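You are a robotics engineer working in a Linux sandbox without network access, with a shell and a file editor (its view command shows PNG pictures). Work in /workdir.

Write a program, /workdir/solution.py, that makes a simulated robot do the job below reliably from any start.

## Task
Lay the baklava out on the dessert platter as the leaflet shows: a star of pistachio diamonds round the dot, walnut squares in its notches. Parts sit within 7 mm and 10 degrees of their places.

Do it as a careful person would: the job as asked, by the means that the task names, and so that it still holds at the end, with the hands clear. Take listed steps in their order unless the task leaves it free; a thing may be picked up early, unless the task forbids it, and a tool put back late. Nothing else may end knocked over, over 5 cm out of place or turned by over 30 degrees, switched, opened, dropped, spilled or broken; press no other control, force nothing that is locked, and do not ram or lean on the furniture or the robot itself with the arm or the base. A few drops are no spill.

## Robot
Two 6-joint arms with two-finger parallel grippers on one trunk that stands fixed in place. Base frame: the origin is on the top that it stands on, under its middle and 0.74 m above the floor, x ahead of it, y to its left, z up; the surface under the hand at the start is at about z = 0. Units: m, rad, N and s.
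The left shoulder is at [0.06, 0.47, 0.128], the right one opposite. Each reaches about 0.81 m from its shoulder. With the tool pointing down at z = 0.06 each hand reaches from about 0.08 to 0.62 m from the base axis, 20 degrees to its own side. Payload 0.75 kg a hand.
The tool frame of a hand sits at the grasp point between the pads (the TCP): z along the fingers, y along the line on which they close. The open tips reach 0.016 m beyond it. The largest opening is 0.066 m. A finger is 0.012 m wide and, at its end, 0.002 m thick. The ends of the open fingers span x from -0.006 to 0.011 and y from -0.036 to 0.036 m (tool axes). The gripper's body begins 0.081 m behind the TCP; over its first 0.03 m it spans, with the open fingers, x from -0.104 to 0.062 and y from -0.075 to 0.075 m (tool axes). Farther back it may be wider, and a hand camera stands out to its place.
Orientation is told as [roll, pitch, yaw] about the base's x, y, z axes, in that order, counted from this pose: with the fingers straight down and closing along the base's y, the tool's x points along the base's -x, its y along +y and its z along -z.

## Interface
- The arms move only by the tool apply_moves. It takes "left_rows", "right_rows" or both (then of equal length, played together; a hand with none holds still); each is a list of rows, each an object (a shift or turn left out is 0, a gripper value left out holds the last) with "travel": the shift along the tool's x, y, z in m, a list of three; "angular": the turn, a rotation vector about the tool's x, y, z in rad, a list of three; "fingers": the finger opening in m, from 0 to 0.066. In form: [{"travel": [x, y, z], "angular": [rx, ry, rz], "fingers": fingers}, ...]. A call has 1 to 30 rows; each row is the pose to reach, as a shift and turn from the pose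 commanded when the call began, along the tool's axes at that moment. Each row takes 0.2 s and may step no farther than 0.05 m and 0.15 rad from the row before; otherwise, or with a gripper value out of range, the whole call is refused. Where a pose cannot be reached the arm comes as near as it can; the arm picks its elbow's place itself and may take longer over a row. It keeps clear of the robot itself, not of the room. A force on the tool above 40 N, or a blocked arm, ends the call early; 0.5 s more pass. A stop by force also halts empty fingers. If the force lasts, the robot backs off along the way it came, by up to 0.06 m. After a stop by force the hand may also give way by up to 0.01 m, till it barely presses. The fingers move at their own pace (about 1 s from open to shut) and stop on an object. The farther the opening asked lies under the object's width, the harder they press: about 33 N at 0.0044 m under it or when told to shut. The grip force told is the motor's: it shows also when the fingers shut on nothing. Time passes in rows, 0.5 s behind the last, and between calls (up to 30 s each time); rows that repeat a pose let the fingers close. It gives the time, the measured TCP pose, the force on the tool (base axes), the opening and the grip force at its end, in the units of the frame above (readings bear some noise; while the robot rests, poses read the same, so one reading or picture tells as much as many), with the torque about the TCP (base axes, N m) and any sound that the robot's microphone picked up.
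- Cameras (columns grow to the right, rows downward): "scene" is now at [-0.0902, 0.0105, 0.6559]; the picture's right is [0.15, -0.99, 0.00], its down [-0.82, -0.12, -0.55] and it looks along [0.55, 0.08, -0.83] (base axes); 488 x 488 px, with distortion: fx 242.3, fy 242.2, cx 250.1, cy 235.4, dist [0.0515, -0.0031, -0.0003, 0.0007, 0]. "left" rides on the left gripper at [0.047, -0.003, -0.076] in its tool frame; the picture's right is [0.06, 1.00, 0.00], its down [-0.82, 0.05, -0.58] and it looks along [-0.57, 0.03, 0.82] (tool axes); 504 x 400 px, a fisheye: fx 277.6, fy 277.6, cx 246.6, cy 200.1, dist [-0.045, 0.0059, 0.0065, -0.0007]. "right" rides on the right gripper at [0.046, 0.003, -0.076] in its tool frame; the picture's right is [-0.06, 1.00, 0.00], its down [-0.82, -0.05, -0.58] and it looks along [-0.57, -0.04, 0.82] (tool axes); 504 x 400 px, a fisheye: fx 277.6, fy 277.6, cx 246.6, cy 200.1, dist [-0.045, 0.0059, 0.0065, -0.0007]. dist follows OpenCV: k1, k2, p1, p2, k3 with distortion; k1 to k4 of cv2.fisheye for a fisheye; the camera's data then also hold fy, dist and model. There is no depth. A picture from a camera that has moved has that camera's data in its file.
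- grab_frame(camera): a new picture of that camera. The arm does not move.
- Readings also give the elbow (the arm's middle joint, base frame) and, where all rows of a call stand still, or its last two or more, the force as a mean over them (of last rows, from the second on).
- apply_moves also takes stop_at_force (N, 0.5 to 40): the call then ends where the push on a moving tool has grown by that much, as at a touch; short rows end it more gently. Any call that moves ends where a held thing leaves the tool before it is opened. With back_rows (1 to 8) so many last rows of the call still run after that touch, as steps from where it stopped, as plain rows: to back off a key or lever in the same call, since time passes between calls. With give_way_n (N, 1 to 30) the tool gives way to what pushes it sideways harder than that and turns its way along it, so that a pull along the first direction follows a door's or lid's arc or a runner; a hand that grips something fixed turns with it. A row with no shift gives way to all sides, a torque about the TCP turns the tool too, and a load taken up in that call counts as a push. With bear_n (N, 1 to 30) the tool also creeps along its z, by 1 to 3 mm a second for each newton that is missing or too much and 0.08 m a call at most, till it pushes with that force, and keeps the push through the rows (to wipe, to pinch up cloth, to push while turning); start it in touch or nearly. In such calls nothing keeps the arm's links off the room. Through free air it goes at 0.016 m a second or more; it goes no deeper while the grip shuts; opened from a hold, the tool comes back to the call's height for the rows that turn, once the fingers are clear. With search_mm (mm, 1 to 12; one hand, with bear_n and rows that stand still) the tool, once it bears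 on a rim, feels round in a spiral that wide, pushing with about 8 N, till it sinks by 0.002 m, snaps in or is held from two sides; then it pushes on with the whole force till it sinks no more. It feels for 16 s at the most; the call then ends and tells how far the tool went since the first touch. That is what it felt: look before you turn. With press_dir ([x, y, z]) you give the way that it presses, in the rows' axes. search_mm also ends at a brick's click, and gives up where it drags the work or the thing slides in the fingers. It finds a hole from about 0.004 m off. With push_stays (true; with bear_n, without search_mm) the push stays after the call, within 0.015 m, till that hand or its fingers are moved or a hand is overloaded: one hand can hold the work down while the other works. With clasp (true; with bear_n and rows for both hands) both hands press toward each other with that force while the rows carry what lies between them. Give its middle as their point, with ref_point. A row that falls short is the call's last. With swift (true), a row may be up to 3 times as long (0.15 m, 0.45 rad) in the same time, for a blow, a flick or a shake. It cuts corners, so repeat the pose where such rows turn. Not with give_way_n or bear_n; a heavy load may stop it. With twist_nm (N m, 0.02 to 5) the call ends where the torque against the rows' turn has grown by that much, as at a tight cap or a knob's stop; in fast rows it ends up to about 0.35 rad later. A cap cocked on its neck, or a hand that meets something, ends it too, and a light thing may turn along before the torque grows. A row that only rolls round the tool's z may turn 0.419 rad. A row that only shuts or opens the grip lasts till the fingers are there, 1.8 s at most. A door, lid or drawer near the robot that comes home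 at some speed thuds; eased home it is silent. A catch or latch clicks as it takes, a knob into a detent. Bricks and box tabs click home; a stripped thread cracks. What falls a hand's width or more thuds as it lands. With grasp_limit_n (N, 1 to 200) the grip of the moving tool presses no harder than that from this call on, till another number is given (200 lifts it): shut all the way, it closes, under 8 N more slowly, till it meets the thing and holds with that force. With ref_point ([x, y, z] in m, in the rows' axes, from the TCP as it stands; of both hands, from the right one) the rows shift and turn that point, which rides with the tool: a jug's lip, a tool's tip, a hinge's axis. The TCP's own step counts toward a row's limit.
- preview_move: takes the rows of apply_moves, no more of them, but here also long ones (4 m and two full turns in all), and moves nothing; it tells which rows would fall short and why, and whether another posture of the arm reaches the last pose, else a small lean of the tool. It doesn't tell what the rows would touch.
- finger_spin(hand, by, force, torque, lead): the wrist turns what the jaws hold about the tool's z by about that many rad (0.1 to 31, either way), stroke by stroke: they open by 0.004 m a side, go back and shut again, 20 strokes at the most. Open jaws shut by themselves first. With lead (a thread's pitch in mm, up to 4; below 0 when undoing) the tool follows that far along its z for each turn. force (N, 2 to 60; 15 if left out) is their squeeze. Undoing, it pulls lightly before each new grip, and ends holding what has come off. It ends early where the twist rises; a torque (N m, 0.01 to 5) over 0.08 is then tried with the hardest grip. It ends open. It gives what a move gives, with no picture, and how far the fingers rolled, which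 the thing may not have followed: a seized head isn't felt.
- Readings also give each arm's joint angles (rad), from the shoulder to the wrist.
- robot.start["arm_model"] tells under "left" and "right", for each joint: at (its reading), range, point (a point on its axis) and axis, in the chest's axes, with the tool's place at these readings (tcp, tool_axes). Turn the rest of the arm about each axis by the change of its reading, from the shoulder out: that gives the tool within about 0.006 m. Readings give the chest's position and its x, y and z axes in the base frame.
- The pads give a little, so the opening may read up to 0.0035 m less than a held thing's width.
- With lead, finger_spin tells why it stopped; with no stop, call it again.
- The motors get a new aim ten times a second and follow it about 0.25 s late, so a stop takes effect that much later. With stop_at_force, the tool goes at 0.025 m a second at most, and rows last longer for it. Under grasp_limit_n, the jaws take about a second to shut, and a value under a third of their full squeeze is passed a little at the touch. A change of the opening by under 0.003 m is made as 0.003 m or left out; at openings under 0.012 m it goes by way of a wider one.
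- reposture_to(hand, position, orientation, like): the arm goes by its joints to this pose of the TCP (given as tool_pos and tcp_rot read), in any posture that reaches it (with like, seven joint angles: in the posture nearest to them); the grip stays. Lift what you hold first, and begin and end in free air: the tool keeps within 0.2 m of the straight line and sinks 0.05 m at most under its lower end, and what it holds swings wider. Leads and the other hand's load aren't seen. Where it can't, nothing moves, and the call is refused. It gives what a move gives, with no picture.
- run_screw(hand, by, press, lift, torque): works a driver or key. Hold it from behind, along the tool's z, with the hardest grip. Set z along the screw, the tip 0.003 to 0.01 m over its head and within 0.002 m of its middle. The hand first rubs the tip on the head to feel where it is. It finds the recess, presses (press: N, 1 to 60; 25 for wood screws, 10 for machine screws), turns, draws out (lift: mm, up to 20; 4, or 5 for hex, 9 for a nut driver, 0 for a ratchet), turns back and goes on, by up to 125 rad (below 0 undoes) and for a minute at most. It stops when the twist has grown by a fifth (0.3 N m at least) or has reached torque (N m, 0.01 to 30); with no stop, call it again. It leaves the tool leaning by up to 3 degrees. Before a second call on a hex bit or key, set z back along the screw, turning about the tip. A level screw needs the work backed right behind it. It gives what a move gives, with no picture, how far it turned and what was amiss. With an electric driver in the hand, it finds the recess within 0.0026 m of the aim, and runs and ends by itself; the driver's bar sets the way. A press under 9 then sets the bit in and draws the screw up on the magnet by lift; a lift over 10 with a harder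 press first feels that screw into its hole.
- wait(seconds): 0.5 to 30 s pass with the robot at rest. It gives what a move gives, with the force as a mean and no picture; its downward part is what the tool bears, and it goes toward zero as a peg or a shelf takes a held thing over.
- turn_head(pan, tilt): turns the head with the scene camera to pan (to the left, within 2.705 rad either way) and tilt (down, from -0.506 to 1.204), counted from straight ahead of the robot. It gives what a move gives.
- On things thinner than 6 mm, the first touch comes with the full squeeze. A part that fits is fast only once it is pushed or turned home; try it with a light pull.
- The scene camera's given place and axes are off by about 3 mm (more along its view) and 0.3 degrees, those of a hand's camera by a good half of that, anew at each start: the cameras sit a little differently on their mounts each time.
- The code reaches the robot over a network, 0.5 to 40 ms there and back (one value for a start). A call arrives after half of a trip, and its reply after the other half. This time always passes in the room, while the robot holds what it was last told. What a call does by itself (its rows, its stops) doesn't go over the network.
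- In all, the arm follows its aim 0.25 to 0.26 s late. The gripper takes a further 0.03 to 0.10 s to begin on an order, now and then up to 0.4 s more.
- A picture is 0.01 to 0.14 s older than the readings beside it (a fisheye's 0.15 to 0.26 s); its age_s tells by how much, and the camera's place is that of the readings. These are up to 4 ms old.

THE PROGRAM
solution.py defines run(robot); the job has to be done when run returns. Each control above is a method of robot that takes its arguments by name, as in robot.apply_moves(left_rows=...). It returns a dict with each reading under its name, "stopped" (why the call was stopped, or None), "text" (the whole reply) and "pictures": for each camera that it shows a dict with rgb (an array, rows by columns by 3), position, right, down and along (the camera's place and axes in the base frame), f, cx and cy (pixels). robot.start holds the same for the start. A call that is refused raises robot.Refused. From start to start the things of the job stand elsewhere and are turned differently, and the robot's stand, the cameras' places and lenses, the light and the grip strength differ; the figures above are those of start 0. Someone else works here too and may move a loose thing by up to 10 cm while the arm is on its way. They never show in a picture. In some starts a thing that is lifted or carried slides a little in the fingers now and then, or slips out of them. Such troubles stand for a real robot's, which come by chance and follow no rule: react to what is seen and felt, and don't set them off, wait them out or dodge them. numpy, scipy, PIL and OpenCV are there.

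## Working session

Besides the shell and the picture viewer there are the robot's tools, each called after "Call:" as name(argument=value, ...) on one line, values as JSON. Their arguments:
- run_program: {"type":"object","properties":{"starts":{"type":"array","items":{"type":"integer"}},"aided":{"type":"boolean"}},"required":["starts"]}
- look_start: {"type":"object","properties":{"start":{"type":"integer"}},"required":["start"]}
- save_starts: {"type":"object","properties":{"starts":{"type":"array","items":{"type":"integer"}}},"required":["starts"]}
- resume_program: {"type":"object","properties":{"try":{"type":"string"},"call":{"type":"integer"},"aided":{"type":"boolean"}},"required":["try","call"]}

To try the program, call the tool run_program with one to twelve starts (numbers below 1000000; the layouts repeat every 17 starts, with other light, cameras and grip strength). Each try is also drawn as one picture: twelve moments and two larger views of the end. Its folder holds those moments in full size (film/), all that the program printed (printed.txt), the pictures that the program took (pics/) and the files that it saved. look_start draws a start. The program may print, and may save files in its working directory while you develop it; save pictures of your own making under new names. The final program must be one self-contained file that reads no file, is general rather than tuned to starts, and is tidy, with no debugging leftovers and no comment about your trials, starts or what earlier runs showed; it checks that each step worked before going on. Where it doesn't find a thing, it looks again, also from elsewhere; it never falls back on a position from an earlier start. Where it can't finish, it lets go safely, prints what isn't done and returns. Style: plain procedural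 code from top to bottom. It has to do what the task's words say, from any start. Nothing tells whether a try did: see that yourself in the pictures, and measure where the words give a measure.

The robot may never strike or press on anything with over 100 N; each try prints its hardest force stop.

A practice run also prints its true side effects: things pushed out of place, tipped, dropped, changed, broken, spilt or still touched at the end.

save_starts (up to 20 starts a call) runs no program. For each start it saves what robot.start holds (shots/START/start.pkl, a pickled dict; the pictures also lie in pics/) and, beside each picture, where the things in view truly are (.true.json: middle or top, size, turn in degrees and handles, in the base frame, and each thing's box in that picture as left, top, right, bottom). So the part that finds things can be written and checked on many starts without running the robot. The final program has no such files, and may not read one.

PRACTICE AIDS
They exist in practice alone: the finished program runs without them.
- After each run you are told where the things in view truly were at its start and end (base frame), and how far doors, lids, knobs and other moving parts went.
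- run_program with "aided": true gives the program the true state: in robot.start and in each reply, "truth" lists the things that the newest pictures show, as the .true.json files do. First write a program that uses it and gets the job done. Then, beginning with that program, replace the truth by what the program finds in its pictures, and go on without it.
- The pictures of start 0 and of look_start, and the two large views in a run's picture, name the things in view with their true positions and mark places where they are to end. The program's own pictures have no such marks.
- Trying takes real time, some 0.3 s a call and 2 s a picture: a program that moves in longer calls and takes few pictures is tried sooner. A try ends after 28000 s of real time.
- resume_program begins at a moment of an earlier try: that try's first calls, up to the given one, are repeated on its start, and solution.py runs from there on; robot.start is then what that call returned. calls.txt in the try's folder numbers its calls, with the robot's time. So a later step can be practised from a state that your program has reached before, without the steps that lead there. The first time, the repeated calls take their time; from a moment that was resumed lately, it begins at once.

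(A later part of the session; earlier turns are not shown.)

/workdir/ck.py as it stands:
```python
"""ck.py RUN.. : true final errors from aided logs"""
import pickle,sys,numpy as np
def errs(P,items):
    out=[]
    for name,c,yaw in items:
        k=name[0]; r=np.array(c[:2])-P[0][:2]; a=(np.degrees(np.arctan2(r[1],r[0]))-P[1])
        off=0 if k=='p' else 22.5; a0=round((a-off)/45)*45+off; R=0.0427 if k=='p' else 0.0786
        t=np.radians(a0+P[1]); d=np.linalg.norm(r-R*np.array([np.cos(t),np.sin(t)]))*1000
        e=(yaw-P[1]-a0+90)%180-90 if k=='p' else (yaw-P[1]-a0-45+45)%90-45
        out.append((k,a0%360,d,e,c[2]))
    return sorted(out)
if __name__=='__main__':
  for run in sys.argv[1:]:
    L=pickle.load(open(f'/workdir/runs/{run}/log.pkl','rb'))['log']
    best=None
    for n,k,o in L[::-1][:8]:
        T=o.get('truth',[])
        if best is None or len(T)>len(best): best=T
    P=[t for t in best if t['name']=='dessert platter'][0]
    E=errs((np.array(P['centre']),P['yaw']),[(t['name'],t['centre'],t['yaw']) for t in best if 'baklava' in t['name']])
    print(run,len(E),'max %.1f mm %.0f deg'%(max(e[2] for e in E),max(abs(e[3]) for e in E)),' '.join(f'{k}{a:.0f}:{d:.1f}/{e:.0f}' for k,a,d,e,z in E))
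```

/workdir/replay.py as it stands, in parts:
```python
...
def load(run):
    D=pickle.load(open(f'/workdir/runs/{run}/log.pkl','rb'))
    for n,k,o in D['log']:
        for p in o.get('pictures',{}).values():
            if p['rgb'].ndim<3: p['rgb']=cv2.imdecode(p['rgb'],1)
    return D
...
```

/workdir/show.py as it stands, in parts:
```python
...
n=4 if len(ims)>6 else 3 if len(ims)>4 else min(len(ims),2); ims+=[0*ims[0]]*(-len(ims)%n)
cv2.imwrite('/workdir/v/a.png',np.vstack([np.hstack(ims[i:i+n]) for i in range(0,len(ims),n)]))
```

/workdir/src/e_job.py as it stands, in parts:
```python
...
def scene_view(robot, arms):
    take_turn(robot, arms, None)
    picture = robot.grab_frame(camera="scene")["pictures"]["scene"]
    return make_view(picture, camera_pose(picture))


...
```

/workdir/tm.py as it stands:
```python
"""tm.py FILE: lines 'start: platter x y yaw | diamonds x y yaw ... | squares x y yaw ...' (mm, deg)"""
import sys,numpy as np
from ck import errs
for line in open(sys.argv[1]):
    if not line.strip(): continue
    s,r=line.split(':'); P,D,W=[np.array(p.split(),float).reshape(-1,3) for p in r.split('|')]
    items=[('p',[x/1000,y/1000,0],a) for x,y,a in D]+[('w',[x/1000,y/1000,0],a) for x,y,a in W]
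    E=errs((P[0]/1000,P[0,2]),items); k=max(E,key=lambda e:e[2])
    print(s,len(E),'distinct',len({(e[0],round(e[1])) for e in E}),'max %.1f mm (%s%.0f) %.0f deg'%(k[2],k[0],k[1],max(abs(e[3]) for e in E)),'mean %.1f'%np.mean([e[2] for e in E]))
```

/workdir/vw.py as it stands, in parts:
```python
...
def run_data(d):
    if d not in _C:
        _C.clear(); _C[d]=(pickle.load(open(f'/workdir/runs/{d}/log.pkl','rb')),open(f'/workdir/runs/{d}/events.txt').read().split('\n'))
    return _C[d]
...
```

View /workdir/runs/029_start55/film.png

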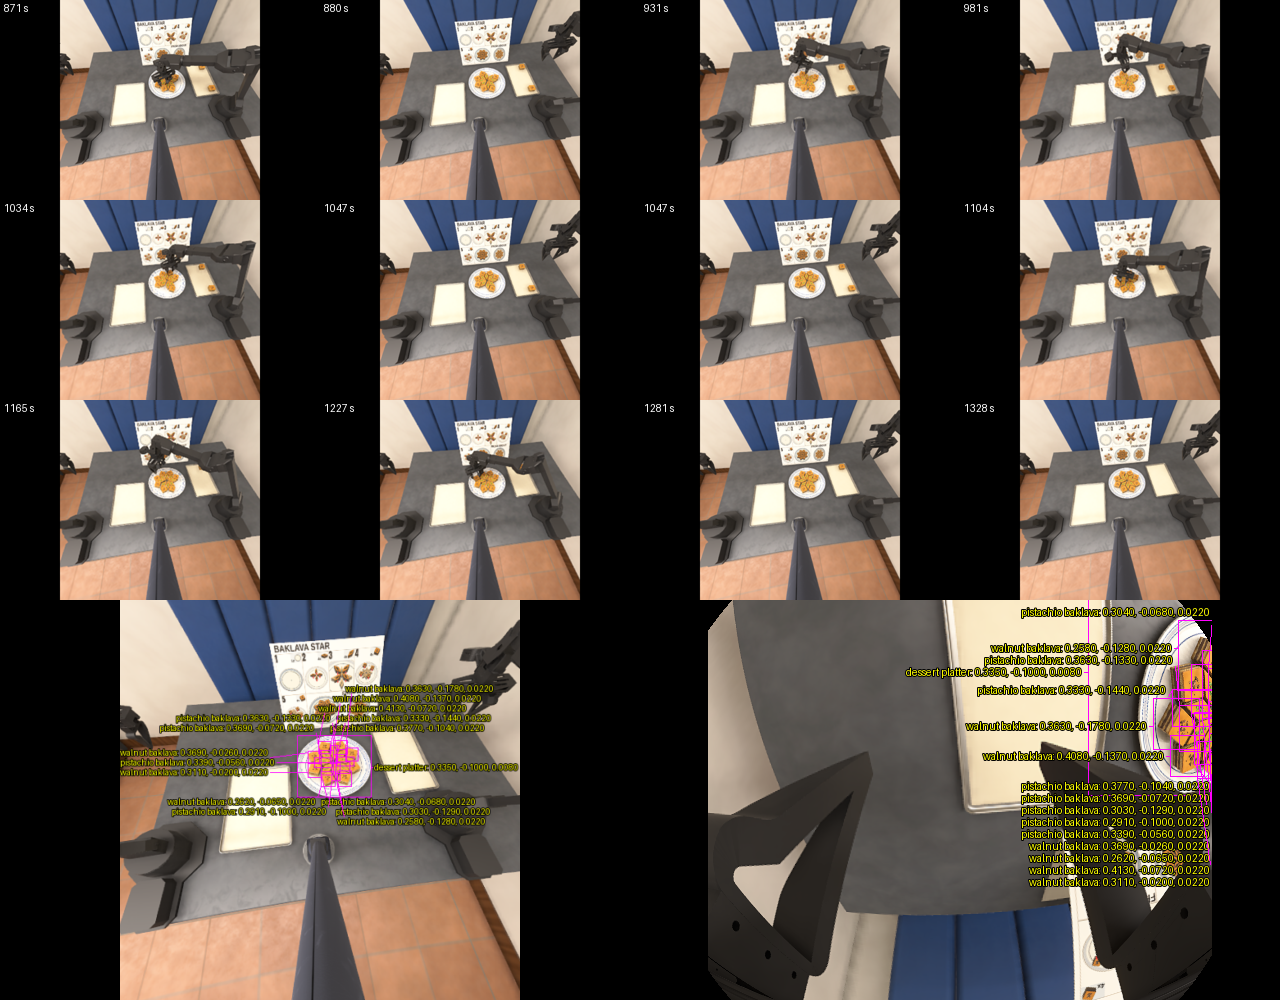

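Call:
run_program(starts=[68,69,70,71,72,73,74,75,76,78,81,84])

```text
start 68: the program ran to its end; ended at 786 s after 468 calls; force stops 0; side effects: none; picture: runs/030_start68/film.png
truly, at the start (base frame, m): dessert platter middle [0.293, 0.056, 0.008], turned 4.0 degrees; pistachio baklava middle [0.273, 0.431, 0.018], turned -91.0 degrees; pistachio baklava middle [0.268, 0.326, 0.018], turned -92.0 degrees; pistachio baklava middle [0.344, 0.432, 0.018], turned -96.0 degrees; pistachio baklava middle [0.345, 0.322, 0.018], turned -94.0 degrees; pistachio baklava middle [0.422, 0.43, 0.018], turned -87.0 degrees; pistachio baklava middle [0.418, 0.321, 0.018], turned -91.0 degrees; pistachio baklava middle [0.492, 0.427, 0.018], turned -91.0 degrees; pistachio baklava middle [0.494, 0.321, 0.018], turned -96.0 degrees; walnut baklava middle [0.179, -0.181, 0.018], turned -101.0 degrees; walnut baklava middle [0.166, -0.263, 0.018], turned -103.0 degrees; walnut baklava middle [0.248, -0.192, 0.018], turned -98.0 degrees; walnut baklava middle [0.237, -0.272, 0.018], turned -100.0 degrees; walnut baklava middle [0.323, -0.203, 0.018], turned -102.0 degrees; walnut baklava middle [0.311, -0.284, 0.018], turned -96.0 degrees; walnut baklava middle [0.396, -0.212, 0.018], turned -96.0 degrees
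truly, at the end (base frame, m): dessert platter middle [0.293, 0.056, 0.008], turned 4.0 degrees; pistachio baklava middle [0.326, 0.026, 0.022], turned 139.0 degrees; pistachio baklava middle [0.293, 0.014, 0.022], turned -87.0 degrees; pistachio baklava middle [0.291, 0.101, 0.022], turned -86.0 degrees; pistachio baklava middle [0.264, 0.021, 0.022], turned -131.0 degrees; pistachio baklava middle [0.261, 0.082, 0.022], turned 139.0 degrees; pistachio baklava middle [0.249, 0.053, 0.022], turned -177.0 degrees; pistachio baklava middle [0.323, 0.089, 0.022], turned -132.0 degrees; pistachio baklava middle [0.338, 0.059, 0.022], turned -176.0 degrees; walnut baklava middle [0.368, 0.09, 0.022], turned -19.0 degrees; walnut baklava middle [0.266, -0.021, 0.022], turned -154.0 degrees; walnut baklava middle [0.258, 0.13, 0.022], turned -19.0 degrees; walnut baklava middle [0.319, 0.131, 0.022], turned -64.0 degrees; walnut baklava middle [0.22, 0.02, 0.022], turned -109.0 degrees; walnut baklava middle [0.369, 0.029, 0.022], turned 116.0 degrees; walnut baklava middle [0.326, -0.018, 0.022], turned -109.0 degrees
Done: all 16 pieces lie in their places.
calls 468 pics 157 sim 786.4 cpu 116 stops [(66, 'stopped in row 7 (left hand): the held t'), (395, 'stopped in row 6 (right hand): the held ')]
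n=16 unclear 0 yaw 2.5 p136:1.8/0 p182:1.7/1 p226:3.0/1 p268:1.8/2 p314:2.1/0 p359:0.9/1 p44:0.8/0 p89:1.1/1 w112:1.4/1 w158:3.3/0 w202:2.8/0 w21:3.6/1 w248:2.8/0 w291:2.5/0 w337:2.2/1 w67:1.8/2

start 69: the program ran to its end; ended at 662 s after 384 calls; force stops 0; side effects: none; picture: runs/030_start69/film.png
truly, at the start (base frame, m): dessert platter middle [0.292, -0.044, 0.008], turned 89.0 degrees; pistachio baklava middle [0.212, 0.322, 0.018], turned -93.0 degrees; pistachio baklava middle [0.202, 0.217, 0.018], turned -95.0 degrees; pistachio baklava middle [0.283, 0.319, 0.018], turned -98.0 degrees; pistachio baklava middle [0.278, 0.209, 0.018], turned -96.0 degrees; pistachio baklava middle [0.36, 0.314, 0.018], turned -90.0 degrees; pistachio baklava middle [0.351, 0.205, 0.018], turned -94.0 degrees; pistachio baklava middle [0.43, 0.308, 0.018], turned -93.0 degrees; pistachio baklava middle [0.427, 0.203, 0.018], turned -98.0 degrees; walnut baklava middle [0.239, -0.304, 0.018], turned -96.0 degrees; walnut baklava middle [0.234, -0.387, 0.018], turned -98.0 degrees; walnut baklava middle [0.31, -0.308, 0.018], turned -93.0 degrees; walnut baklava middle [0.306, -0.389, 0.018], turned -95.0 degrees; walnut baklava middle [0.385, -0.313, 0.018], turned -97.0 degrees; walnut baklava middle [0.381, -0.395, 0.018], turned -90.0 degrees; walnut baklava middle [0.459, -0.314, 0.018], turned -90.0 degrees
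truly, at the end (base frame, m): dessert platter middle [0.292, -0.044, 0.008], turned 89.0 degrees; pistachio baklava middle [0.262, -0.012, 0.022], turned -46.0 degrees; pistachio baklava middle [0.335, -0.044, 0.022], turned -1.0 degrees; pistachio baklava middle [0.324, -0.013, 0.022], turned 44.0 degrees; pistachio baklava middle [0.293, -0.089, 0.022], turned -92.0 degrees; pistachio baklava middle [0.259, -0.075, 0.022], turned 44.0 degrees; pistachio baklava middle [0.249, -0.045, 0.022], turned 0.0 degrees; pistachio baklava middle [0.322, -0.076, 0.022], turned 134.0 degrees; pistachio baklava middle [0.292, 0.0, 0.022], turned -91.0 degrees; walnut baklava middle [0.367, -0.075, 0.022], turned -158.0 degrees; walnut baklava middle [0.26, -0.118, 0.022], turned -68.0 degrees; walnut baklava middle [0.261, 0.031, 0.022], turned -24.0 degrees; walnut baklava middle [0.322, -0.12, 0.022], turned -23.0 degrees; walnut baklava middle [0.367, -0.016, 0.022], turned -23.0 degrees; walnut baklava middle [0.323, 0.03, 0.022], turned -68.0 degrees; walnut baklava middle [0.216, -0.076, 0.022], turned -23.0 degrees
Done: all 16 pieces lie in their places.
calls 384 pics 134 sim 662.2 cpu 114 stops [(67, 'stopped in row 6 (left hand): the held t')]
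n=16 unclear 0 yaw -0.6 p135:0.3/1 p181:0.9/0 p225:0.9/2 p272:2.1/1 p315:2.1/0 p359:0.9/0 p45:2.1/1 p90:0.5/1 w112:2.3/0 w158:1.3/0 w204:3.9/1 w22:2.6/1 w248:0.8/0 w293:2.8/0 w338:2.8/1 w67:1.5/0

start 70: the program ran to its end; ended at 853 s after 502 calls; force stops 0; side effects: none; picture: runs/030_start70/film.png
truly, at the start (base frame, m): dessert platter middle [0.397, -0.046, 0.008], turned -90.0 degrees; pistachio baklava middle [0.25, 0.354, 0.018], turned -101.0 degrees; pistachio baklava middle [0.227, 0.251, 0.018], turned -102.0 degrees; pistachio baklava middle [0.32, 0.342, 0.018], turned -106.0 degrees; pistachio baklava middle [0.301, 0.234, 0.018], turned -104.0 degrees; pistachio baklava middle [0.396, 0.327, 0.018], turned -97.0 degrees; pistachio baklava middle [0.373, 0.22, 0.018], turned -101.0 degrees; pistachio baklava middle [0.465, 0.312, 0.018], turned -101.0 degrees; pistachio baklava middle [0.448, 0.208, 0.018], turned -106.0 degrees; walnut baklava middle [0.266, -0.352, 0.018], turned -75.0 degrees; walnut baklava middle [0.291, -0.432, 0.018], turned -77.0 degrees; walnut baklava middle [0.333, -0.331, 0.018], turned -72.0 degrees; walnut baklava middle [0.359, -0.408, 0.018], turned -74.0 degrees; walnut baklava middle [0.405, -0.309, 0.018], turned -76.0 degrees; walnut baklava middle [0.431, -0.387, 0.018], turned -69.0 degrees; walnut baklava middle [0.475, -0.284, 0.018], turned -69.0 degrees
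truly, at the end (base frame, m): dessert platter middle [0.397, -0.046, 0.008], turned -90.0 degrees; pistachio baklava middle [0.367, -0.016, 0.022], turned 135.0 degrees; pistachio baklava middle [0.427, -0.077, 0.022], turned -45.0 degrees; pistachio baklava middle [0.427, -0.016, 0.022], turned -134.0 degrees; pistachio baklava middle [0.439, -0.045, 0.022], turned -179.0 degrees; pistachio baklava middle [0.368, -0.076, 0.022], turned -135.0 degrees; pistachio baklava middle [0.396, -0.09, 0.022], turned -89.0 degrees; pistachio baklava middle [0.395, -0.002, 0.022], turned -89.0 degrees; pistachio baklava middle [0.353, -0.046, 0.022], turned -180.0 degrees; walnut baklava middle [0.471, -0.075, 0.022], turned -67.0 degrees; walnut baklava middle [0.365, -0.12, 0.022], turned -67.0 degrees; walnut baklava middle [0.472, -0.014, 0.022], turned -23.0 degrees; walnut baklava middle [0.322, -0.015, 0.022], turned -67.0 degrees; walnut baklava middle [0.366, 0.028, 0.022], turned -23.0 degrees; walnut baklava middle [0.426, 0.029, 0.022], turned -69.0 degrees; walnut baklava middle [0.321, -0.077, 0.022], turned -22.0 degrees
Done: all 16 pieces lie in their places.
calls 502 pics 166 sim 853.2 cpu 121 stops []
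n=16 unclear 0 yaw 0.2 p136:1.5/1 p182:2.3/0 p227:1.8/0 p268:2.4/1 p313:1.3/0 p359:1.0/1 p45:0.2/0 p92:1.5/1 w113:1.2/0 w158:1.8/0 w203:2.7/0 w22:1.9/0 w247:2.3/0 w293:1.9/0 w338:0.6/0 w68:1.6/1

start 71: the program ran to its end; ended at 847 s after 482 calls; force stops 0; side effects: none; picture: runs/030_start71/film.png
truly, at the start (base frame, m): dessert platter middle [0.346, 0.103, 0.008], turned -93.0 degrees; pistachio baklava middle [0.269, 0.486, 0.018], turned -89.0 degrees; pistachio baklava middle [0.266, 0.381, 0.018], turned -91.0 degrees; pistachio baklava middle [0.34, 0.488, 0.018], turned -94.0 degrees; pistachio baklava middle [0.343, 0.379, 0.018], turned -92.0 degrees; pistachio baklava middle [0.417, 0.489, 0.018], turned -86.0 degrees; pistachio baklava middle [0.416, 0.38, 0.018], turned -90.0 degrees; pistachio baklava middle [0.488, 0.488, 0.018], turned -89.0 degrees; pistachio baklava middle [0.492, 0.383, 0.018], turned -94.0 degrees; walnut baklava middle [0.2, -0.191, 0.018], turned -81.0 degrees; walnut baklava middle [0.218, -0.273, 0.018], turned -83.0 degrees; walnut baklava middle [0.269, -0.177, 0.018], turned -78.0 degrees; walnut baklava middle [0.287, -0.256, 0.018], turned -80.0 degrees; walnut baklava middle [0.343, -0.161, 0.018], turned -81.0 degrees; walnut baklava middle [0.36, -0.241, 0.018], turned -75.0 degrees; walnut baklava middle [0.414, -0.143, 0.018], turned -75.0 degrees
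truly, at the end (base frame, m): dessert platter middle [0.346, 0.103, 0.008], turned -93.0 degrees; pistachio baklava middle [0.38, 0.133, 0.022], turned -139.0 degrees; pistachio baklava middle [0.344, 0.058, 0.022], turned -94.0 degrees; pistachio baklava middle [0.39, 0.099, 0.022], turned 176.0 degrees; pistachio baklava middle [0.303, 0.104, 0.022], turned 176.0 degrees; pistachio baklava middle [0.376, 0.069, 0.022], turned 131.0 degrees; pistachio baklava middle [0.35, 0.146, 0.022], turned -94.0 degrees; pistachio baklava middle [0.318, 0.136, 0.022], turned 131.0 degrees; pistachio baklava middle [0.313, 0.072, 0.022], turned -139.0 degrees; walnut baklava middle [0.272, 0.14, 0.022], turned -162.0 degrees; walnut baklava middle [0.311, 0.031, 0.022], turned 18.0 degrees; walnut baklava middle [0.422, 0.128, 0.022], turned -26.0 degrees; walnut baklava middle [0.419, 0.066, 0.022], turned -72.0 degrees; walnut baklava middle [0.322, 0.177, 0.022], turned -26.0 degrees; walnut baklava middle [0.38, 0.175, 0.022], turned -71.0 degrees; walnut baklava middle [0.269, 0.077, 0.022], turned -26.0 degrees
Done: all 16 pieces lie in their places.
calls 482 pics 165 sim 846.8 cpu 129 stops []
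n=16 unclear 0 yaw -4.5 p135:2.0/0 p183:2.0/1 p227:3.5/1 p270:1.3/1 p315:3.1/1 p359:2.1/1 p46:2.0/0 p89:1.7/1 w112:0.7/0 w157:4.4/1 w202:3.0/1 w22:1.6/1 w248:2.3/0 w291:4.3/1 w337:3.1/1 w69:2.4/1

start 72: the program ran to its end; ended at 1082 s after 600 calls; force stops 0; side effects: none; picture: runs/030_start72/film.png
truly, at the start (base frame, m): dessert platter middle [0.335, -0.1, 0.008], turned -93.0 degrees; pistachio baklava middle [0.088, 0.255, 0.018], turned -91.0 degrees; pistachio baklava middle [0.083, 0.15, 0.018], turned -92.0 degrees; pistachio baklava middle [0.159, 0.256, 0.018], turned -96.0 degrees; pistachio baklava middle [0.159, 0.146, 0.018], turned -94.0 degrees; pistachio baklava middle [0.237, 0.254, 0.018], turned -87.0 degrees; pistachio baklava middle [0.232, 0.145, 0.018], turned -91.0 degrees; pistachio baklava middle [0.307, 0.252, 0.018], turned -91.0 degrees; pistachio baklava middle [0.308, 0.146, 0.018], turned -95.0 degrees; walnut baklava middle [0.224, -0.349, 0.018], turned -91.0 degrees; walnut baklava middle [0.226, -0.432, 0.018], turned -93.0 degrees; walnut baklava middle [0.294, -0.347, 0.018], turned -88.0 degrees; walnut baklava middle [0.297, -0.429, 0.018], turned -90.0 degrees; walnut baklava middle [0.369, -0.346, 0.018], turned -92.0 degrees; walnut baklava middle [0.372, -0.428, 0.018], turned -85.0 degrees; walnut baklava middle [0.443, -0.341, 0.018], turned -85.0 degrees
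truly, at the end (base frame, m): dessert platter middle [0.335, -0.1, 0.008], turned -93.0 degrees; pistachio baklava middle [0.304, -0.065, 0.022], turned -49.0 degrees; pistachio baklava middle [0.338, -0.058, 0.022], turned -92.0 degrees; pistachio baklava middle [0.369, -0.071, 0.022], turned -138.0 degrees; pistachio baklava middle [0.332, -0.143, 0.022], turned -92.0 degrees; pistachio baklava middle [0.302, -0.13, 0.022], turned -138.0 degrees; pistachio baklava middle [0.292, -0.097, 0.022], turned 177.0 degrees; pistachio baklava middle [0.365, -0.132, 0.022], turned 132.0 degrees; pistachio baklava middle [0.38, -0.101, 0.022], turned 177.0 degrees; walnut baklava middle [0.361, -0.176, 0.022], turned -25.0 degrees; walnut baklava middle [0.409, -0.133, 0.022], turned -70.0 degrees; walnut baklava middle [0.411, -0.073, 0.022], turned -25.0 degrees; walnut baklava middle [0.3, -0.173, 0.022], turned -70.0 degrees; walnut baklava middle [0.309, -0.022, 0.022], turned -25.0 degrees; walnut baklava middle [0.368, -0.027, 0.022], turned -70.0 degrees; walnut baklava middle [0.258, -0.127, 0.022], turned -26.0 degrees
Done: all 16 pieces lie in their places.
calls 600 pics 210 sim 1081.5 cpu 192 stops [(334, 'stopped in row 6 (right hand): the held '), (470, 'stopped in row 9 (right hand): the held '), (527, 'stopped in row 6 (right hand): the held ')]
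n=16 unclear 0 yaw -1.7 p134:3.8/1 p180:0.3/0 p1:1.8/0 p225:2.4/0 p269:1.1/2 p316:2.8/1 p44:2.9/1 p88:1.7/1 w111:3.5/0 w157:2.5/0 w202:3.2/0 w21:2.9/2 w247:2.1/1 w292:1.9/0 w338:2.6/0 w68:2.2/0

start 73: the program ran to its end; ended at 908 s after 519 calls; force stops 0; side effects: none; picture: runs/030_start73/film.png
truly, at the start (base frame, m): dessert platter middle [0.391, 0.106, 0.008], turned -90.0 degrees; pistachio baklava middle [0.286, 0.473, 0.018], turned -86.0 degrees; pistachio baklava middle [0.289, 0.368, 0.018], turned -88.0 degrees; pistachio baklava middle [0.357, 0.479, 0.018], turned -91.0 degrees; pistachio baklava middle [0.366, 0.369, 0.018], turned -89.0 degrees; pistachio baklava middle [0.434, 0.484, 0.018], turned -83.0 degrees; pistachio baklava middle [0.439, 0.374, 0.018], turned -87.0 degrees; pistachio baklava middle [0.505, 0.487, 0.018], turned -86.0 degrees; pistachio baklava middle [0.514, 0.381, 0.018], turned -91.0 degrees; walnut baklava middle [0.28, -0.147, 0.018], turned -104.0 degrees; walnut baklava middle [0.263, -0.229, 0.018], turned -106.0 degrees; walnut baklava middle [0.349, -0.162, 0.018], turned -102.0 degrees; walnut baklava middle [0.333, -0.242, 0.018], turned -103.0 degrees; walnut baklava middle [0.423, -0.177, 0.018], turned -105.0 degrees; walnut baklava middle [0.406, -0.258, 0.018], turned -99.0 degrees; walnut baklava middle [0.495, -0.19, 0.018], turned -99.0 degrees
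truly, at the end (base frame, m): dessert platter middle [0.391, 0.106, 0.008], turned -90.0 degrees; pistachio baklava middle [0.36, 0.137, 0.022], turned -45.0 degrees; pistachio baklava middle [0.422, 0.137, 0.022], turned -136.0 degrees; pistachio baklava middle [0.392, 0.15, 0.022], turned -90.0 degrees; pistachio baklava middle [0.391, 0.061, 0.022], turned -90.0 degrees; pistachio baklava middle [0.36, 0.075, 0.022], turned -136.0 degrees; pistachio baklava middle [0.348, 0.106, 0.022], turned 179.0 degrees; pistachio baklava middle [0.423, 0.075, 0.022], turned 135.0 degrees; pistachio baklava middle [0.436, 0.105, 0.022], turned 179.0 degrees; walnut baklava middle [0.466, 0.136, 0.022], turned -113.0 degrees; walnut baklava middle [0.361, 0.033, 0.022], turned -158.0 degrees; walnut baklava middle [0.361, 0.18, 0.022], turned -113.0 degrees; walnut baklava middle [0.315, 0.077, 0.022], turned -113.0 degrees; walnut baklava middle [0.421, 0.031, 0.022], turned -113.0 degrees; walnut baklava middle [0.318, 0.136, 0.022], turned -68.0 degrees; walnut baklava middle [0.422, 0.18, 0.022], turned -68.0 degrees
Done: all 16 pieces lie in their places.
calls 519 pics 171 sim 908.1 cpu 135 stops [(450, 'stopped in row 15 (right hand): the held')]
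n=16 unclear 0 yaw 0.7 p135:2.3/1 p180:0.2/1 p224:1.8/1 p271:1.3/1 p315:1.6/1 p359:1.8/0 p45:1.0/1 p89:2.3/0 w112:1.4/1 w158:0.9/0 w201:3.4/1 w22:1.1/0 w248:0.3/1 w292:1.9/0 w337:3.1/0 w68:1.5/1

start 74: the program ran to its end; ended at 837 s after 466 calls; force stops 0; side effects: none; picture: runs/030_start74/film.png
truly, at the start (base frame, m): dessert platter middle [0.363, 0.056, 0.008], turned -88.0 degrees; pistachio baklava middle [0.232, 0.408, 0.018], turned -90.0 degrees; pistachio baklava middle [0.229, 0.302, 0.018], turned -91.0 degrees; pistachio baklava middle [0.303, 0.409, 0.018], turned -95.0 degrees; pistachio baklava middle [0.305, 0.299, 0.018], turned -93.0 degrees; pistachio baklava middle [0.381, 0.408, 0.018], turned -86.0 degrees; pistachio baklava middle [0.378, 0.299, 0.018], turned -90.0 degrees; pistachio baklava middle [0.451, 0.407, 0.018], turned -90.0 degrees; pistachio baklava middle [0.454, 0.301, 0.018], turned -95.0 degrees; walnut baklava middle [0.175, -0.18, 0.018], turned -110.0 degrees; walnut baklava middle [0.151, -0.259, 0.018], turned -112.0 degrees; walnut baklava middle [0.242, -0.2, 0.018], turned -107.0 degrees; walnut baklava middle [0.219, -0.278, 0.018], turned -109.0 degrees; walnut baklava middle [0.314, -0.223, 0.018], turned -110.0 degrees; walnut baklava middle [0.291, -0.301, 0.018], turned -104.0 degrees; walnut baklava middle [0.386, -0.242, 0.018], turned -104.0 degrees
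truly, at the end (base frame, m): dessert platter middle [0.363, 0.056, 0.008], turned -88.0 degrees; pistachio baklava middle [0.393, 0.088, 0.022], turned -133.0 degrees; pistachio baklava middle [0.395, 0.027, 0.022], turned 137.0 degrees; pistachio baklava middle [0.333, 0.023, 0.022], turned -134.0 degrees; pistachio baklava middle [0.365, 0.012, 0.022], turned -88.0 degrees; pistachio baklava middle [0.361, 0.1, 0.022], turned -88.0 degrees; pistachio baklava middle [0.319, 0.055, 0.022], turned -178.0 degrees; pistachio baklava middle [0.33, 0.088, 0.022], turned 137.0 degrees; pistachio baklava middle [0.408, 0.056, 0.022], turned -179.0 degrees; walnut baklava middle [0.395, -0.02, 0.022], turned -111.0 degrees; walnut baklava middle [0.334, -0.02, 0.022], turned -156.0 degrees; walnut baklava middle [0.437, 0.088, 0.022], turned -111.0 degrees; walnut baklava middle [0.439, 0.026, 0.022], turned -156.0 degrees; walnut baklava middle [0.331, 0.127, 0.022], turned -111.0 degrees; walnut baklava middle [0.289, 0.024, 0.022], turned -111.0 degrees; walnut baklava middle [0.393, 0.131, 0.022], turned -66.0 degrees
Done: all 16 pieces lie in their places.
calls 466 pics 154 sim 837.3 cpu 118 stops [(23, 'stopped in row 6 (left hand): the held t'), (262, 'stopped in row 6 (left hand): the held t')]
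n=16 unclear 0 yaw 1.4 p134:3.7/1 p181:2.1/1 p225:2.8/3 p270:1.1/1 p315:2.3/0 p359:2.1/0 p44:1.3/1 p91:0.7/2 w112:0.7/1 w158:2.8/1 w202:2.3/1 w22:2.0/0 w247:2.2/1 w291:2.9/1 w337:3.0/2 w66:3.0/0

start 75: the program ran to its end; ended at 857 s after 487 calls; force stops 0; side effects: none; picture: runs/030_start75/film.png
truly, at the start (base frame, m): dessert platter middle [0.402, 0.059, 0.008], turned -89.0 degrees; pistachio baklava middle [0.259, 0.434, 0.018], turned -93.0 degrees; pistachio baklava middle [0.25, 0.329, 0.018], turned -95.0 degrees; pistachio baklava middle [0.33, 0.432, 0.018], turned -98.0 degrees; pistachio baklava middle [0.326, 0.322, 0.018], turned -96.0 degrees; pistachio baklava middle [0.407, 0.427, 0.018], turned -89.0 degrees; pistachio baklava middle [0.399, 0.318, 0.018], turned -94.0 degrees; pistachio baklava middle [0.478, 0.422, 0.018], turned -93.0 degrees; pistachio baklava middle [0.474, 0.316, 0.018], turned -98.0 degrees; walnut baklava middle [0.218, -0.196, 0.018], turned -98.0 degrees; walnut baklava middle [0.21, -0.279, 0.018], turned -100.0 degrees; walnut baklava middle [0.288, -0.202, 0.018], turned -95.0 degrees; walnut baklava middle [0.281, -0.284, 0.018], turned -97.0 degrees; walnut baklava middle [0.363, -0.21, 0.018], turned -99.0 degrees; walnut baklava middle [0.356, -0.292, 0.018], turned -92.0 degrees; walnut baklava middle [0.437, -0.214, 0.018], turned -92.0 degrees
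truly, at the end (base frame, m): dessert platter middle [0.402, 0.059, 0.008], turned -89.0 degrees; pistachio baklava middle [0.372, 0.089, 0.022], turned -44.0 degrees; pistachio baklava middle [0.434, 0.027, 0.022], turned -44.0 degrees; pistachio baklava middle [0.433, 0.092, 0.022], turned -134.0 degrees; pistachio baklava middle [0.446, 0.058, 0.022], turned 1.0 degrees; pistachio baklava middle [0.401, 0.104, 0.022], turned -90.0 degrees; pistachio baklava middle [0.403, 0.015, 0.022], turned -90.0 degrees; pistachio baklava middle [0.372, 0.029, 0.022], turned -134.0 degrees; pistachio baklava middle [0.359, 0.058, 0.022], turned 180.0 degrees; walnut baklava middle [0.477, 0.091, 0.022], turned 158.0 degrees; walnut baklava middle [0.478, 0.029, 0.022], turned -157.0 degrees; walnut baklava middle [0.371, 0.132, 0.022], turned 159.0 degrees; walnut baklava middle [0.372, -0.016, 0.022], turned -157.0 degrees; walnut baklava middle [0.433, -0.016, 0.022], turned -112.0 degrees; walnut baklava middle [0.327, 0.026, 0.022], turned -22.0 degrees; walnut baklava middle [0.434, 0.132, 0.022], turned 114.0 degrees
Done: all 16 pieces lie in their places.
calls 487 pics 165 sim 857.3 cpu 128 stops []
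n=16 unclear 0 yaw -1.7 p135:0.8/0 p180:0.6/0 p224:2.4/2 p269:1.9/1 p313:3.3/0 p359:1.0/1 p46:1.7/1 p91:2.3/0 w113:0.8/0 w157:4.7/1 w203:4.3/0 w22:1.6/0 w247:3.0/0 w291:2.6/0 w337:1.6/0 w66:2.8/0

start 76: the program ran to its end; ended at 956 s after 536 calls; force stops 0; side effects: none; picture: runs/030_start76/film.png
truly, at the start (base frame, m): dessert platter middle [0.349, -0.106, 0.008], turned -91.0 degrees; pistachio baklava middle [0.225, 0.298, 0.018], turned -105.0 degrees; pistachio baklava middle [0.194, 0.197, 0.018], turned -106.0 degrees; pistachio baklava middle [0.293, 0.281, 0.018], turned -110.0 degrees; pistachio baklava middle [0.267, 0.174, 0.018], turned -108.0 degrees; pistachio baklava middle [0.368, 0.26, 0.018], turned -101.0 degrees; pistachio baklava middle [0.338, 0.156, 0.018], turned -105.0 degrees; pistachio baklava middle [0.436, 0.241, 0.018], turned -105.0 degrees; pistachio baklava middle [0.412, 0.138, 0.018], turned -110.0 degrees; walnut baklava middle [0.255, -0.378, 0.018], turned -87.0 degrees; walnut baklava middle [0.264, -0.461, 0.018], turned -89.0 degrees; walnut baklava middle [0.325, -0.37, 0.018], turned -84.0 degrees; walnut baklava middle [0.334, -0.451, 0.018], turned -86.0 degrees; walnut baklava middle [0.4, -0.363, 0.018], turned -87.0 degrees; walnut baklava middle [0.409, -0.444, 0.018], turned -81.0 degrees; walnut baklava middle [0.473, -0.353, 0.018], turned -81.0 degrees
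truly, at the end (base frame, m): dessert platter middle [0.349, -0.106, 0.008], turned -91.0 degrees; pistachio baklava middle [0.317, -0.073, 0.022], turned -46.0 degrees; pistachio baklava middle [0.38, -0.077, 0.022], turned -136.0 degrees; pistachio baklava middle [0.379, -0.138, 0.022], turned 134.0 degrees; pistachio baklava middle [0.346, -0.15, 0.022], turned -91.0 degrees; pistachio baklava middle [0.317, -0.137, 0.022], turned -136.0 degrees; pistachio baklava middle [0.393, -0.105, 0.022], turned 180.0 degrees; pistachio baklava middle [0.348, -0.062, 0.022], turned -91.0 degrees; pistachio baklava middle [0.305, -0.104, 0.022], turned -180.0 degrees; walnut baklava middle [0.425, -0.077, 0.022], turned -24.0 degrees; walnut baklava middle [0.315, -0.179, 0.022], turned -69.0 degrees; walnut baklava middle [0.273, -0.134, 0.022], turned -24.0 degrees; walnut baklava middle [0.423, -0.138, 0.022], turned -69.0 degrees; walnut baklava middle [0.317, -0.031, 0.022], turned -24.0 degrees; walnut baklava middle [0.381, -0.032, 0.022], turned -69.0 degrees; walnut baklava middle [0.378, -0.182, 0.022], turned -24.0 degrees
Done: all 16 pieces lie in their places.
calls 536 pics 187 sim 955.6 cpu 157 stops []
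n=16 unclear 0 yaw 3.0 p136:2.7/0 p179:1.6/2 p1:1.2/0 p225:2.8/0 p267:3.1/1 p315:1.7/1 p44:0.6/1 p91:1.3/0 w115:3.3/2 w158:2.0/0 w203:1.2/0 w22:3.4/1 w247:2.0/0 w292:2.5/0 w338:1.9/0 w67:2.4/1

start 78: the program ran to its end; ended at 840 s after 485 calls; force stops 0; side effects: none; picture: runs/030_start78/film.png
truly, at the start (base frame, m): dessert platter middle [0.377, -0.062, 0.008], turned -90.0 degrees; pistachio baklava middle [0.181, 0.297, 0.018], turned -83.0 degrees; pistachio baklava middle [0.192, 0.192, 0.018], turned -84.0 degrees; pistachio baklava middle [0.251, 0.308, 0.018], turned -87.0 degrees; pistachio baklava middle [0.268, 0.199, 0.018], turned -85.0 degrees; pistachio baklava middle [0.329, 0.318, 0.018], turned -79.0 degrees; pistachio baklava middle [0.34, 0.209, 0.018], turned -83.0 degrees; pistachio baklava middle [0.399, 0.326, 0.018], turned -82.0 degrees; pistachio baklava middle [0.415, 0.221, 0.018], turned -87.0 degrees; walnut baklava middle [0.229, -0.301, 0.018], turned -91.0 degrees; walnut baklava middle [0.231, -0.384, 0.018], turned -93.0 degrees; walnut baklava middle [0.3, -0.299, 0.018], turned -89.0 degrees; walnut baklava middle [0.302, -0.381, 0.018], turned -90.0 degrees; walnut baklava middle [0.375, -0.298, 0.018], turned -92.0 degrees; walnut baklava middle [0.377, -0.38, 0.018], turned -86.0 degrees; walnut baklava middle [0.449, -0.294, 0.018], turned -86.0 degrees
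truly, at the end (base frame, m): dessert platter middle [0.377, -0.062, 0.008], turned -90.0 degrees; pistachio baklava middle [0.346, -0.029, 0.022], turned -44.0 degrees; pistachio baklava middle [0.333, -0.061, 0.022], turned -180.0 degrees; pistachio baklava middle [0.408, -0.032, 0.022], turned -135.0 degrees; pistachio baklava middle [0.422, -0.062, 0.022], turned -180.0 degrees; pistachio baklava middle [0.377, -0.018, 0.022], turned -90.0 degrees; pistachio baklava middle [0.377, -0.106, 0.022], turned -90.0 degrees; pistachio baklava middle [0.407, -0.093, 0.022], turned -45.0 degrees; pistachio baklava middle [0.347, -0.093, 0.022], turned -135.0 degrees; walnut baklava middle [0.452, -0.093, 0.022], turned -68.0 degrees; walnut baklava middle [0.346, -0.137, 0.022], turned -67.0 degrees; walnut baklava middle [0.452, -0.032, 0.022], turned -23.0 degrees; walnut baklava middle [0.303, -0.03, 0.022], turned -67.0 degrees; walnut baklava middle [0.346, 0.012, 0.022], turned -23.0 degrees; walnut baklava middle [0.409, -0.136, 0.022], turned -23.0 degrees; walnut baklava middle [0.303, -0.093, 0.022], turned -23.0 degrees
Done: all 16 pieces lie in their places.
calls 485 pics 165 sim 839.5 cpu 128 stops []
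n=16 unclear 0 yaw 0.6 p133:2.9/1 p179:2.3/1 p227:1.9/0 p268:2.9/0 p314:0.5/0 p358:2.3/1 p43:1.2/0 p90:2.2/1 w113:1.0/1 w157:2.3/0 w203:1.5/1 w22:2.6/0 w247:2.7/1 w293:2.2/0 w337:2.3/1 w68:2.8/1

start 81: the program ran to its end; ended at 818 s after 460 calls; force stops 0; side effects: none; picture: runs/030_start81/film.png
truly, at the start (base frame, m): dessert platter middle [0.382, 0.05, 0.008], turned -89.0 degrees; pistachio baklava middle [0.272, 0.452, 0.018], turned -95.0 degrees; pistachio baklava middle [0.26, 0.348, 0.018], turned -96.0 degrees; pistachio baklava middle [0.343, 0.448, 0.018], turned -99.0 degrees; pistachio baklava middle [0.336, 0.339, 0.018], turned -97.0 degrees; pistachio baklava middle [0.42, 0.442, 0.018], turned -91.0 degrees; pistachio baklava middle [0.409, 0.333, 0.018], turned -95.0 degrees; pistachio baklava middle [0.49, 0.435, 0.018], turned -94.0 degrees; pistachio baklava middle [0.485, 0.329, 0.018], turned -99.0 degrees; walnut baklava middle [0.172, -0.226, 0.018], turned -81.0 degrees; walnut baklava middle [0.189, -0.307, 0.018], turned -83.0 degrees; walnut baklava middle [0.241, -0.211, 0.018], turned -78.0 degrees; walnut baklava middle [0.259, -0.291, 0.018], turned -80.0 degrees; walnut baklava middle [0.315, -0.196, 0.018], turned -82.0 degrees; walnut baklava middle [0.332, -0.277, 0.018], turned -75.0 degrees; walnut baklava middle [0.387, -0.179, 0.018], turned -75.0 degrees
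truly, at the end (base frame, m): dessert platter middle [0.382, 0.05, 0.008], turned -89.0 degrees; pistachio baklava middle [0.413, 0.084, 0.022], turned -135.0 degrees; pistachio baklava middle [0.413, 0.019, 0.022], turned -44.0 degrees; pistachio baklava middle [0.35, 0.02, 0.022], turned -135.0 degrees; pistachio baklava middle [0.426, 0.051, 0.022], turned -179.0 degrees; pistachio baklava middle [0.381, 0.095, 0.022], turned -90.0 degrees; pistachio baklava middle [0.382, 0.006, 0.022], turned -90.0 degrees; pistachio baklava middle [0.35, 0.08, 0.022], turned 136.0 degrees; pistachio baklava middle [0.338, 0.049, 0.022], turned -179.0 degrees; walnut baklava middle [0.456, 0.018, 0.022], turned 23.0 degrees; walnut baklava middle [0.352, -0.024, 0.022], turned -158.0 degrees; walnut baklava middle [0.456, 0.082, 0.022], turned 68.0 degrees; walnut baklava middle [0.307, 0.081, 0.022], turned 113.0 degrees; walnut baklava middle [0.35, 0.125, 0.022], turned -22.0 degrees; walnut baklava middle [0.411, 0.125, 0.022], turned -68.0 degrees; walnut baklava middle [0.307, 0.019, 0.022], turned -22.0 degrees
Done: all 16 pieces lie in their places.
calls 460 pics 158 sim 817.7 cpu 121 stops []
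n=16 unclear 0 yaw 3.6 p0:2.6/2 p135:1.8/1 p180:2.2/0 p223:2.4/0 p270:1.7/1 p315:0.9/0 p46:3.1/1 p92:3.3/0 w113:2.4/0 w157:2.7/0 w203:2.5/1 w23:2.3/0 w247:1.2/1 w292:2.1/1 w337:2.6/1 w68:2.4/1

start 84: the program ran to its end; ended at 921 s after 533 calls; force stops 0; side effects: none; picture: runs/030_start84/film.png
truly, at the start (base frame, m): dessert platter middle [0.341, -0.053, 0.008], turned -88.0 degrees; pistachio baklava middle [0.185, 0.309, 0.018], turned -92.0 degrees; pistachio baklava middle [0.178, 0.204, 0.018], turned -93.0 degrees; pistachio baklava middle [0.255, 0.308, 0.018], turned -96.0 degrees; pistachio baklava middle [0.254, 0.198, 0.018], turned -95.0 degrees; pistachio baklava middle [0.333, 0.305, 0.018], turned -88.0 degrees; pistachio baklava middle [0.327, 0.196, 0.018], turned -92.0 degrees; pistachio baklava middle [0.403, 0.302, 0.018], turned -91.0 degrees; pistachio baklava middle [0.403, 0.196, 0.018], turned -96.0 degrees; walnut baklava middle [0.277, -0.287, 0.018], turned -102.0 degrees; walnut baklava middle [0.264, -0.37, 0.018], turned -104.0 degrees; walnut baklava middle [0.347, -0.299, 0.018], turned -99.0 degrees; walnut baklava middle [0.334, -0.379, 0.018], turned -101.0 degrees; walnut baklava middle [0.421, -0.312, 0.018], turned -103.0 degrees; walnut baklava middle [0.408, -0.393, 0.018], turned -96.0 degrees; walnut baklava middle [0.494, -0.322, 0.018], turned -96.0 degrees
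truly, at the end (base frame, m): dessert platter middle [0.341, -0.053, 0.008], turned -88.0 degrees; pistachio baklava middle [0.31, -0.024, 0.022], turned -43.0 degrees; pistachio baklava middle [0.297, -0.056, 0.022], turned -179.0 degrees; pistachio baklava middle [0.374, -0.023, 0.022], turned 47.0 degrees; pistachio baklava middle [0.384, -0.052, 0.022], turned -178.0 degrees; pistachio baklava middle [0.339, -0.008, 0.022], turned -88.0 degrees; pistachio baklava middle [0.341, -0.098, 0.022], turned -89.0 degrees; pistachio baklava middle [0.372, -0.083, 0.022], turned -43.0 degrees; pistachio baklava middle [0.312, -0.084, 0.022], turned -134.0 degrees; walnut baklava middle [0.306, 0.021, 0.022], turned -21.0 degrees; walnut baklava middle [0.37, 0.021, 0.022], turned 114.0 degrees; walnut baklava middle [0.414, -0.022, 0.022], turned -21.0 degrees; walnut baklava middle [0.415, -0.083, 0.022], turned -66.0 degrees; walnut baklava middle [0.267, -0.086, 0.022], turned -21.0 degrees; walnut baklava middle [0.266, -0.024, 0.022], turned -65.0 degrees; walnut baklava middle [0.373, -0.126, 0.022], turned -21.0 degrees
Done: all 16 pieces lie in their places.
calls 533 pics 183 sim 921.4 cpu 139 stops [(403, 'stopped in row 6 (right hand): the held '), (466, 'stopped in row 9 (right hand): the held ')]
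n=16 unclear 0 yaw 3.2 p135:0.9/0 p179:1.1/1 p225:1.1/0 p268:2.7/0 p315:0.7/0 p359:1.4/1 p42:3.4/1 p90:3.2/1 w113:2.3/0 w157:1.6/0 w202:1.5/0 w21:2.5/0 w247:3.0/1 w293:1.8/0 w337:1.6/0 w67:2.7/1
```

```bash
cd /workdir && cat > /tmp/t030.txt <<'E'
68: 293 56 4 | 326 26 139 293 14 -87 291 101 -86 264 21 -131 261 82 139 249 53 -177 323 89 -132 338 59 -176 | 368 90 -19 266 -21 -154 258 130 -19 319 131 -64 220 20 -109 369 29 116 326 -18 -109
69: 292 -44 89 | 262 -12 -46 335 -44 -1 324 -13 44 293 -89 -92 259 -75 44 249 -45 0 322 -76 134 292 0 -91 | 367 -75 -158 260 -118 -68 261 31 -24 322 -120 -23 367 -16 -23 323 30 -68 216 -76 -23
70: 397 -46 -90 | 367 -16 135 427 -77 -45 427 -16 -134 439 -45 -179 368 -76 -135 396 -90 -89 395 -2 -89 353 -46 -180 | 471 -75 -67 365 -120 -67 472 -14 -23 322 -15 -67 366 28 -23 426 29 -69 321 -77 -22
71: 346 103 -93 | 380 133 -139 344 58 -94 390 99 176 303 104 176 376 69 131 350 146 -94 318 136 131 313 72 -139 | 272 140 -162 311 31 18 422 128 -26 419 66 -72 322 177 -26 380 175 -71 269 77 -26
72: 335 -100 -93 | 304 -65 -49 338 -58 -92 369 -71 -138 332 -143 -92 302 -130 -138 292 -97 177 365 -132 132 380 -101 177 | 361 -176 -25 409 -133 -70 411 -73 -25 300 -173 -70 309 -22 -25 368 -27 -70 258 -127 -26
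73: 391 106 -90 | 360 137 -45 422 137 -136 392 150 -90 391 61 -90 360 75 -136 348 106 179 423 75 135 436 105 179 | 466 136 -113 361 33 -158 361 180 -113 315 77 -113 421 31 -113 318 136 -68 422 180 -68
74: 363 56 -88 | 393 88 -133 395 27 137 333 23 -134 365 12 -88 361 100 -88 319 55 -178 330 88 137 408 56 -179 | 395 -20 -111 334 -20 -156 437 88 -111 439 26 -156 331 127 -111 289 24 -111 393 131 -66
75: 402 59 -89 | 372 89 -44 434 27 -44 433 92 -134 446 58 1 401 104 -90 403 15 -90 372 29 -134 359 58 180 | 477 91 158 478 29 -157 371 132 159 372 -16 -157 433 -16 -112 327 26 -22 434 132 114
76: 349 -106 -91 | 317 -73 -46 380 -77 -136 379 -138 134 346 -150 -91 317 -137 -136 393 -105 180 348 -62 -91 305 -104 -180 | 425 -77 -24 315 -179 -69 273 -134 -24 423 -138 -69 317 -31 -24 381 -32 -69 378 -182 -24
78: 377 -62 -90 | 346 -29 -44 333 -61 -180 408 -32 -135 422 -62 -180 377 -18 -90 377 -106 -90 407 -93 -45 347 -93 -135 | 452 -93 -68 346 -137 -67 452 -32 -23 303 -30 -67 346 12 -23 409 -136 -23 303 -93 -23
81: 382 50 -89 | 413 84 -135 413 19 -44 350 20 -135 426 51 -179 381 95 -90 382 6 -90 350 80 136 338 49 -179 | 456 18 23 352 -24 -158 456 82 68 307 81 113 350 125 -22 411 125 -68 307 19 -22
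84: 341 -53 -88 | 310 -24 -43 297 -56 -179 374 -23 47 384 -52 -178 339 -8 -88 341 -98 -89 372 -83 -43 312 -84 -134 | 306 21 -21 370 21 114 414 -22 -21 415 -83 -66 267 -86 -21 266 -24 -65 373 -126 -21
E
python3 tm.py /tmp/t030.txt
for d in runs/030_*; do echo "$d pickT $(grep -c 'pick True' $d/events.txt) pickF $(grep -c 'pick False' $d/events.txt) surveys $(grep -c ' survey ' $d/events.txt) askew $(grep -c ASKEW $d/events.txt) touch $(grep -c touch_up $d/events.txt) putback $(grep -c put_back $d/events.txt) slipin_F $(grep -c 'slip_in False' $d/events.txt) lowerF $(grep -cE 'lower_to_.* False' $d/events.txt) refused $(grep -c REFUSED $d/events.txt)"; done
python3 - <<'E'
import cv2,glob,pickle,numpy as np
ims=[]
for d in sorted(glob.glob('/workdir/runs/030_*')):
    L=pickle.load(open(d+'/log.pkl','rb'))['log']
    p=[list(o['pictures'].values())[0] for n,k,o in L if n=='grab_frame' and k['camera']!='scene'][-1]
    im=cv2.imdecode(p['rgb'],1)[...,::-1].copy()
    h,w=im.shape[:2]
    im=cv2.resize(im[int(h*.05):int(h*.75),int(w*.22):int(w*.78)],(380,380))
    ims.append(cv2.putText(im,d[-7:],(5,20),0,0.6,(0,255,0),2))
cv2.imwrite('/workdir/v/a.png',np.vstack([np.hstack(ims[i:i+4]) for i in range(0,12,4)]))
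E
```

```text
68 15 distinct 15 max 4.8 mm (w22) 1 deg mean 2.7
69 15 distinct 15 max 4.3 mm (w112) 1 deg mean 2.2
70 15 distinct 15 max 3.5 mm (w292) 2 deg mean 1.8
71 15 distinct 15 max 4.4 mm (w248) 2 deg mean 2.4
72 15 distinct 15 max 4.1 mm (p225) 1 deg mean 2.2
73 15 distinct 15 max 3.6 mm (w292) 1 deg mean 1.6
74 15 distinct 15 max 4.5 mm (w22) 1 deg mean 2.3
75 15 distinct 15 max 3.4 mm (w292) 1 deg mean 2.1
76 15 distinct 15 max 3.7 mm (w202) 1 deg mean 2.4
78 15 distinct 15 max 2.9 mm (p225) 1 deg mean 1.8
81 15 distinct 15 max 3.5 mm (p135) 2 deg mean 2.2
84 15 distinct 15 max 4.1 mm (p135) 1 deg mean 1.9
runs/030_start68 pickT 21 pickF 0 surveys 22 askew 0 touch 0 putback 0 slipin_F 0 lowerF 0 refused 0
runs/030_start69 pickT 17 pickF 1 surveys 19 askew 0 touch 0 putback 0 slipin_F 0 lowerF 0 refused 0
runs/030_start70 pickT 21 pickF 0 surveys 22 askew 0 touch 0 putback 0 slipin_F 0 lowerF 0 refused 0
runs/030_start71 pickT 21 pickF 2 surveys 22 askew 0 touch 0 putback 0 slipin_F 0 lowerF 0 refused 0
runs/030_start72 pickT 25 pickF 6 surveys 26 askew 0 touch 0 putback 0 slipin_F 0 lowerF 0 refused 0
runs/030_start73 pickT 22 pickF 0 surveys 23 askew 0 touch 1 putback 0 slipin_F 0 lowerF 0 refused 0
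runs/030_start74 pickT 21 pickF 0 surveys 22 askew 0 touch 0 putback 0 slipin_F 0 lowerF 0 refused 0
runs/030_start75 pickT 20 pickF 1 surveys 22 askew 0 touch 0 putback 0 slipin_F 0 lowerF 0 refused 0
runs/030_start76 pickT 22 pickF 1 surveys 24 askew 0 touch 0 putback 0 slipin_F 0 lowerF 0 refused 0
runs/030_start78 pickT 22 pickF 0 surveys 23 askew 0 touch 0 putback 0 slipin_F 0 lowerF 0 refused 0
runs/030_start81 pickT 19 pickF 2 surveys 20 askew 0 touch 0 putback 0 slipin_F 0 lowerF 0 refused 0
runs/030_start84 pickT 22 pickF 4 surveys 24 askew 0 touch 0 putback 0 slipin_F 0 lowerF 0 refused 0
```

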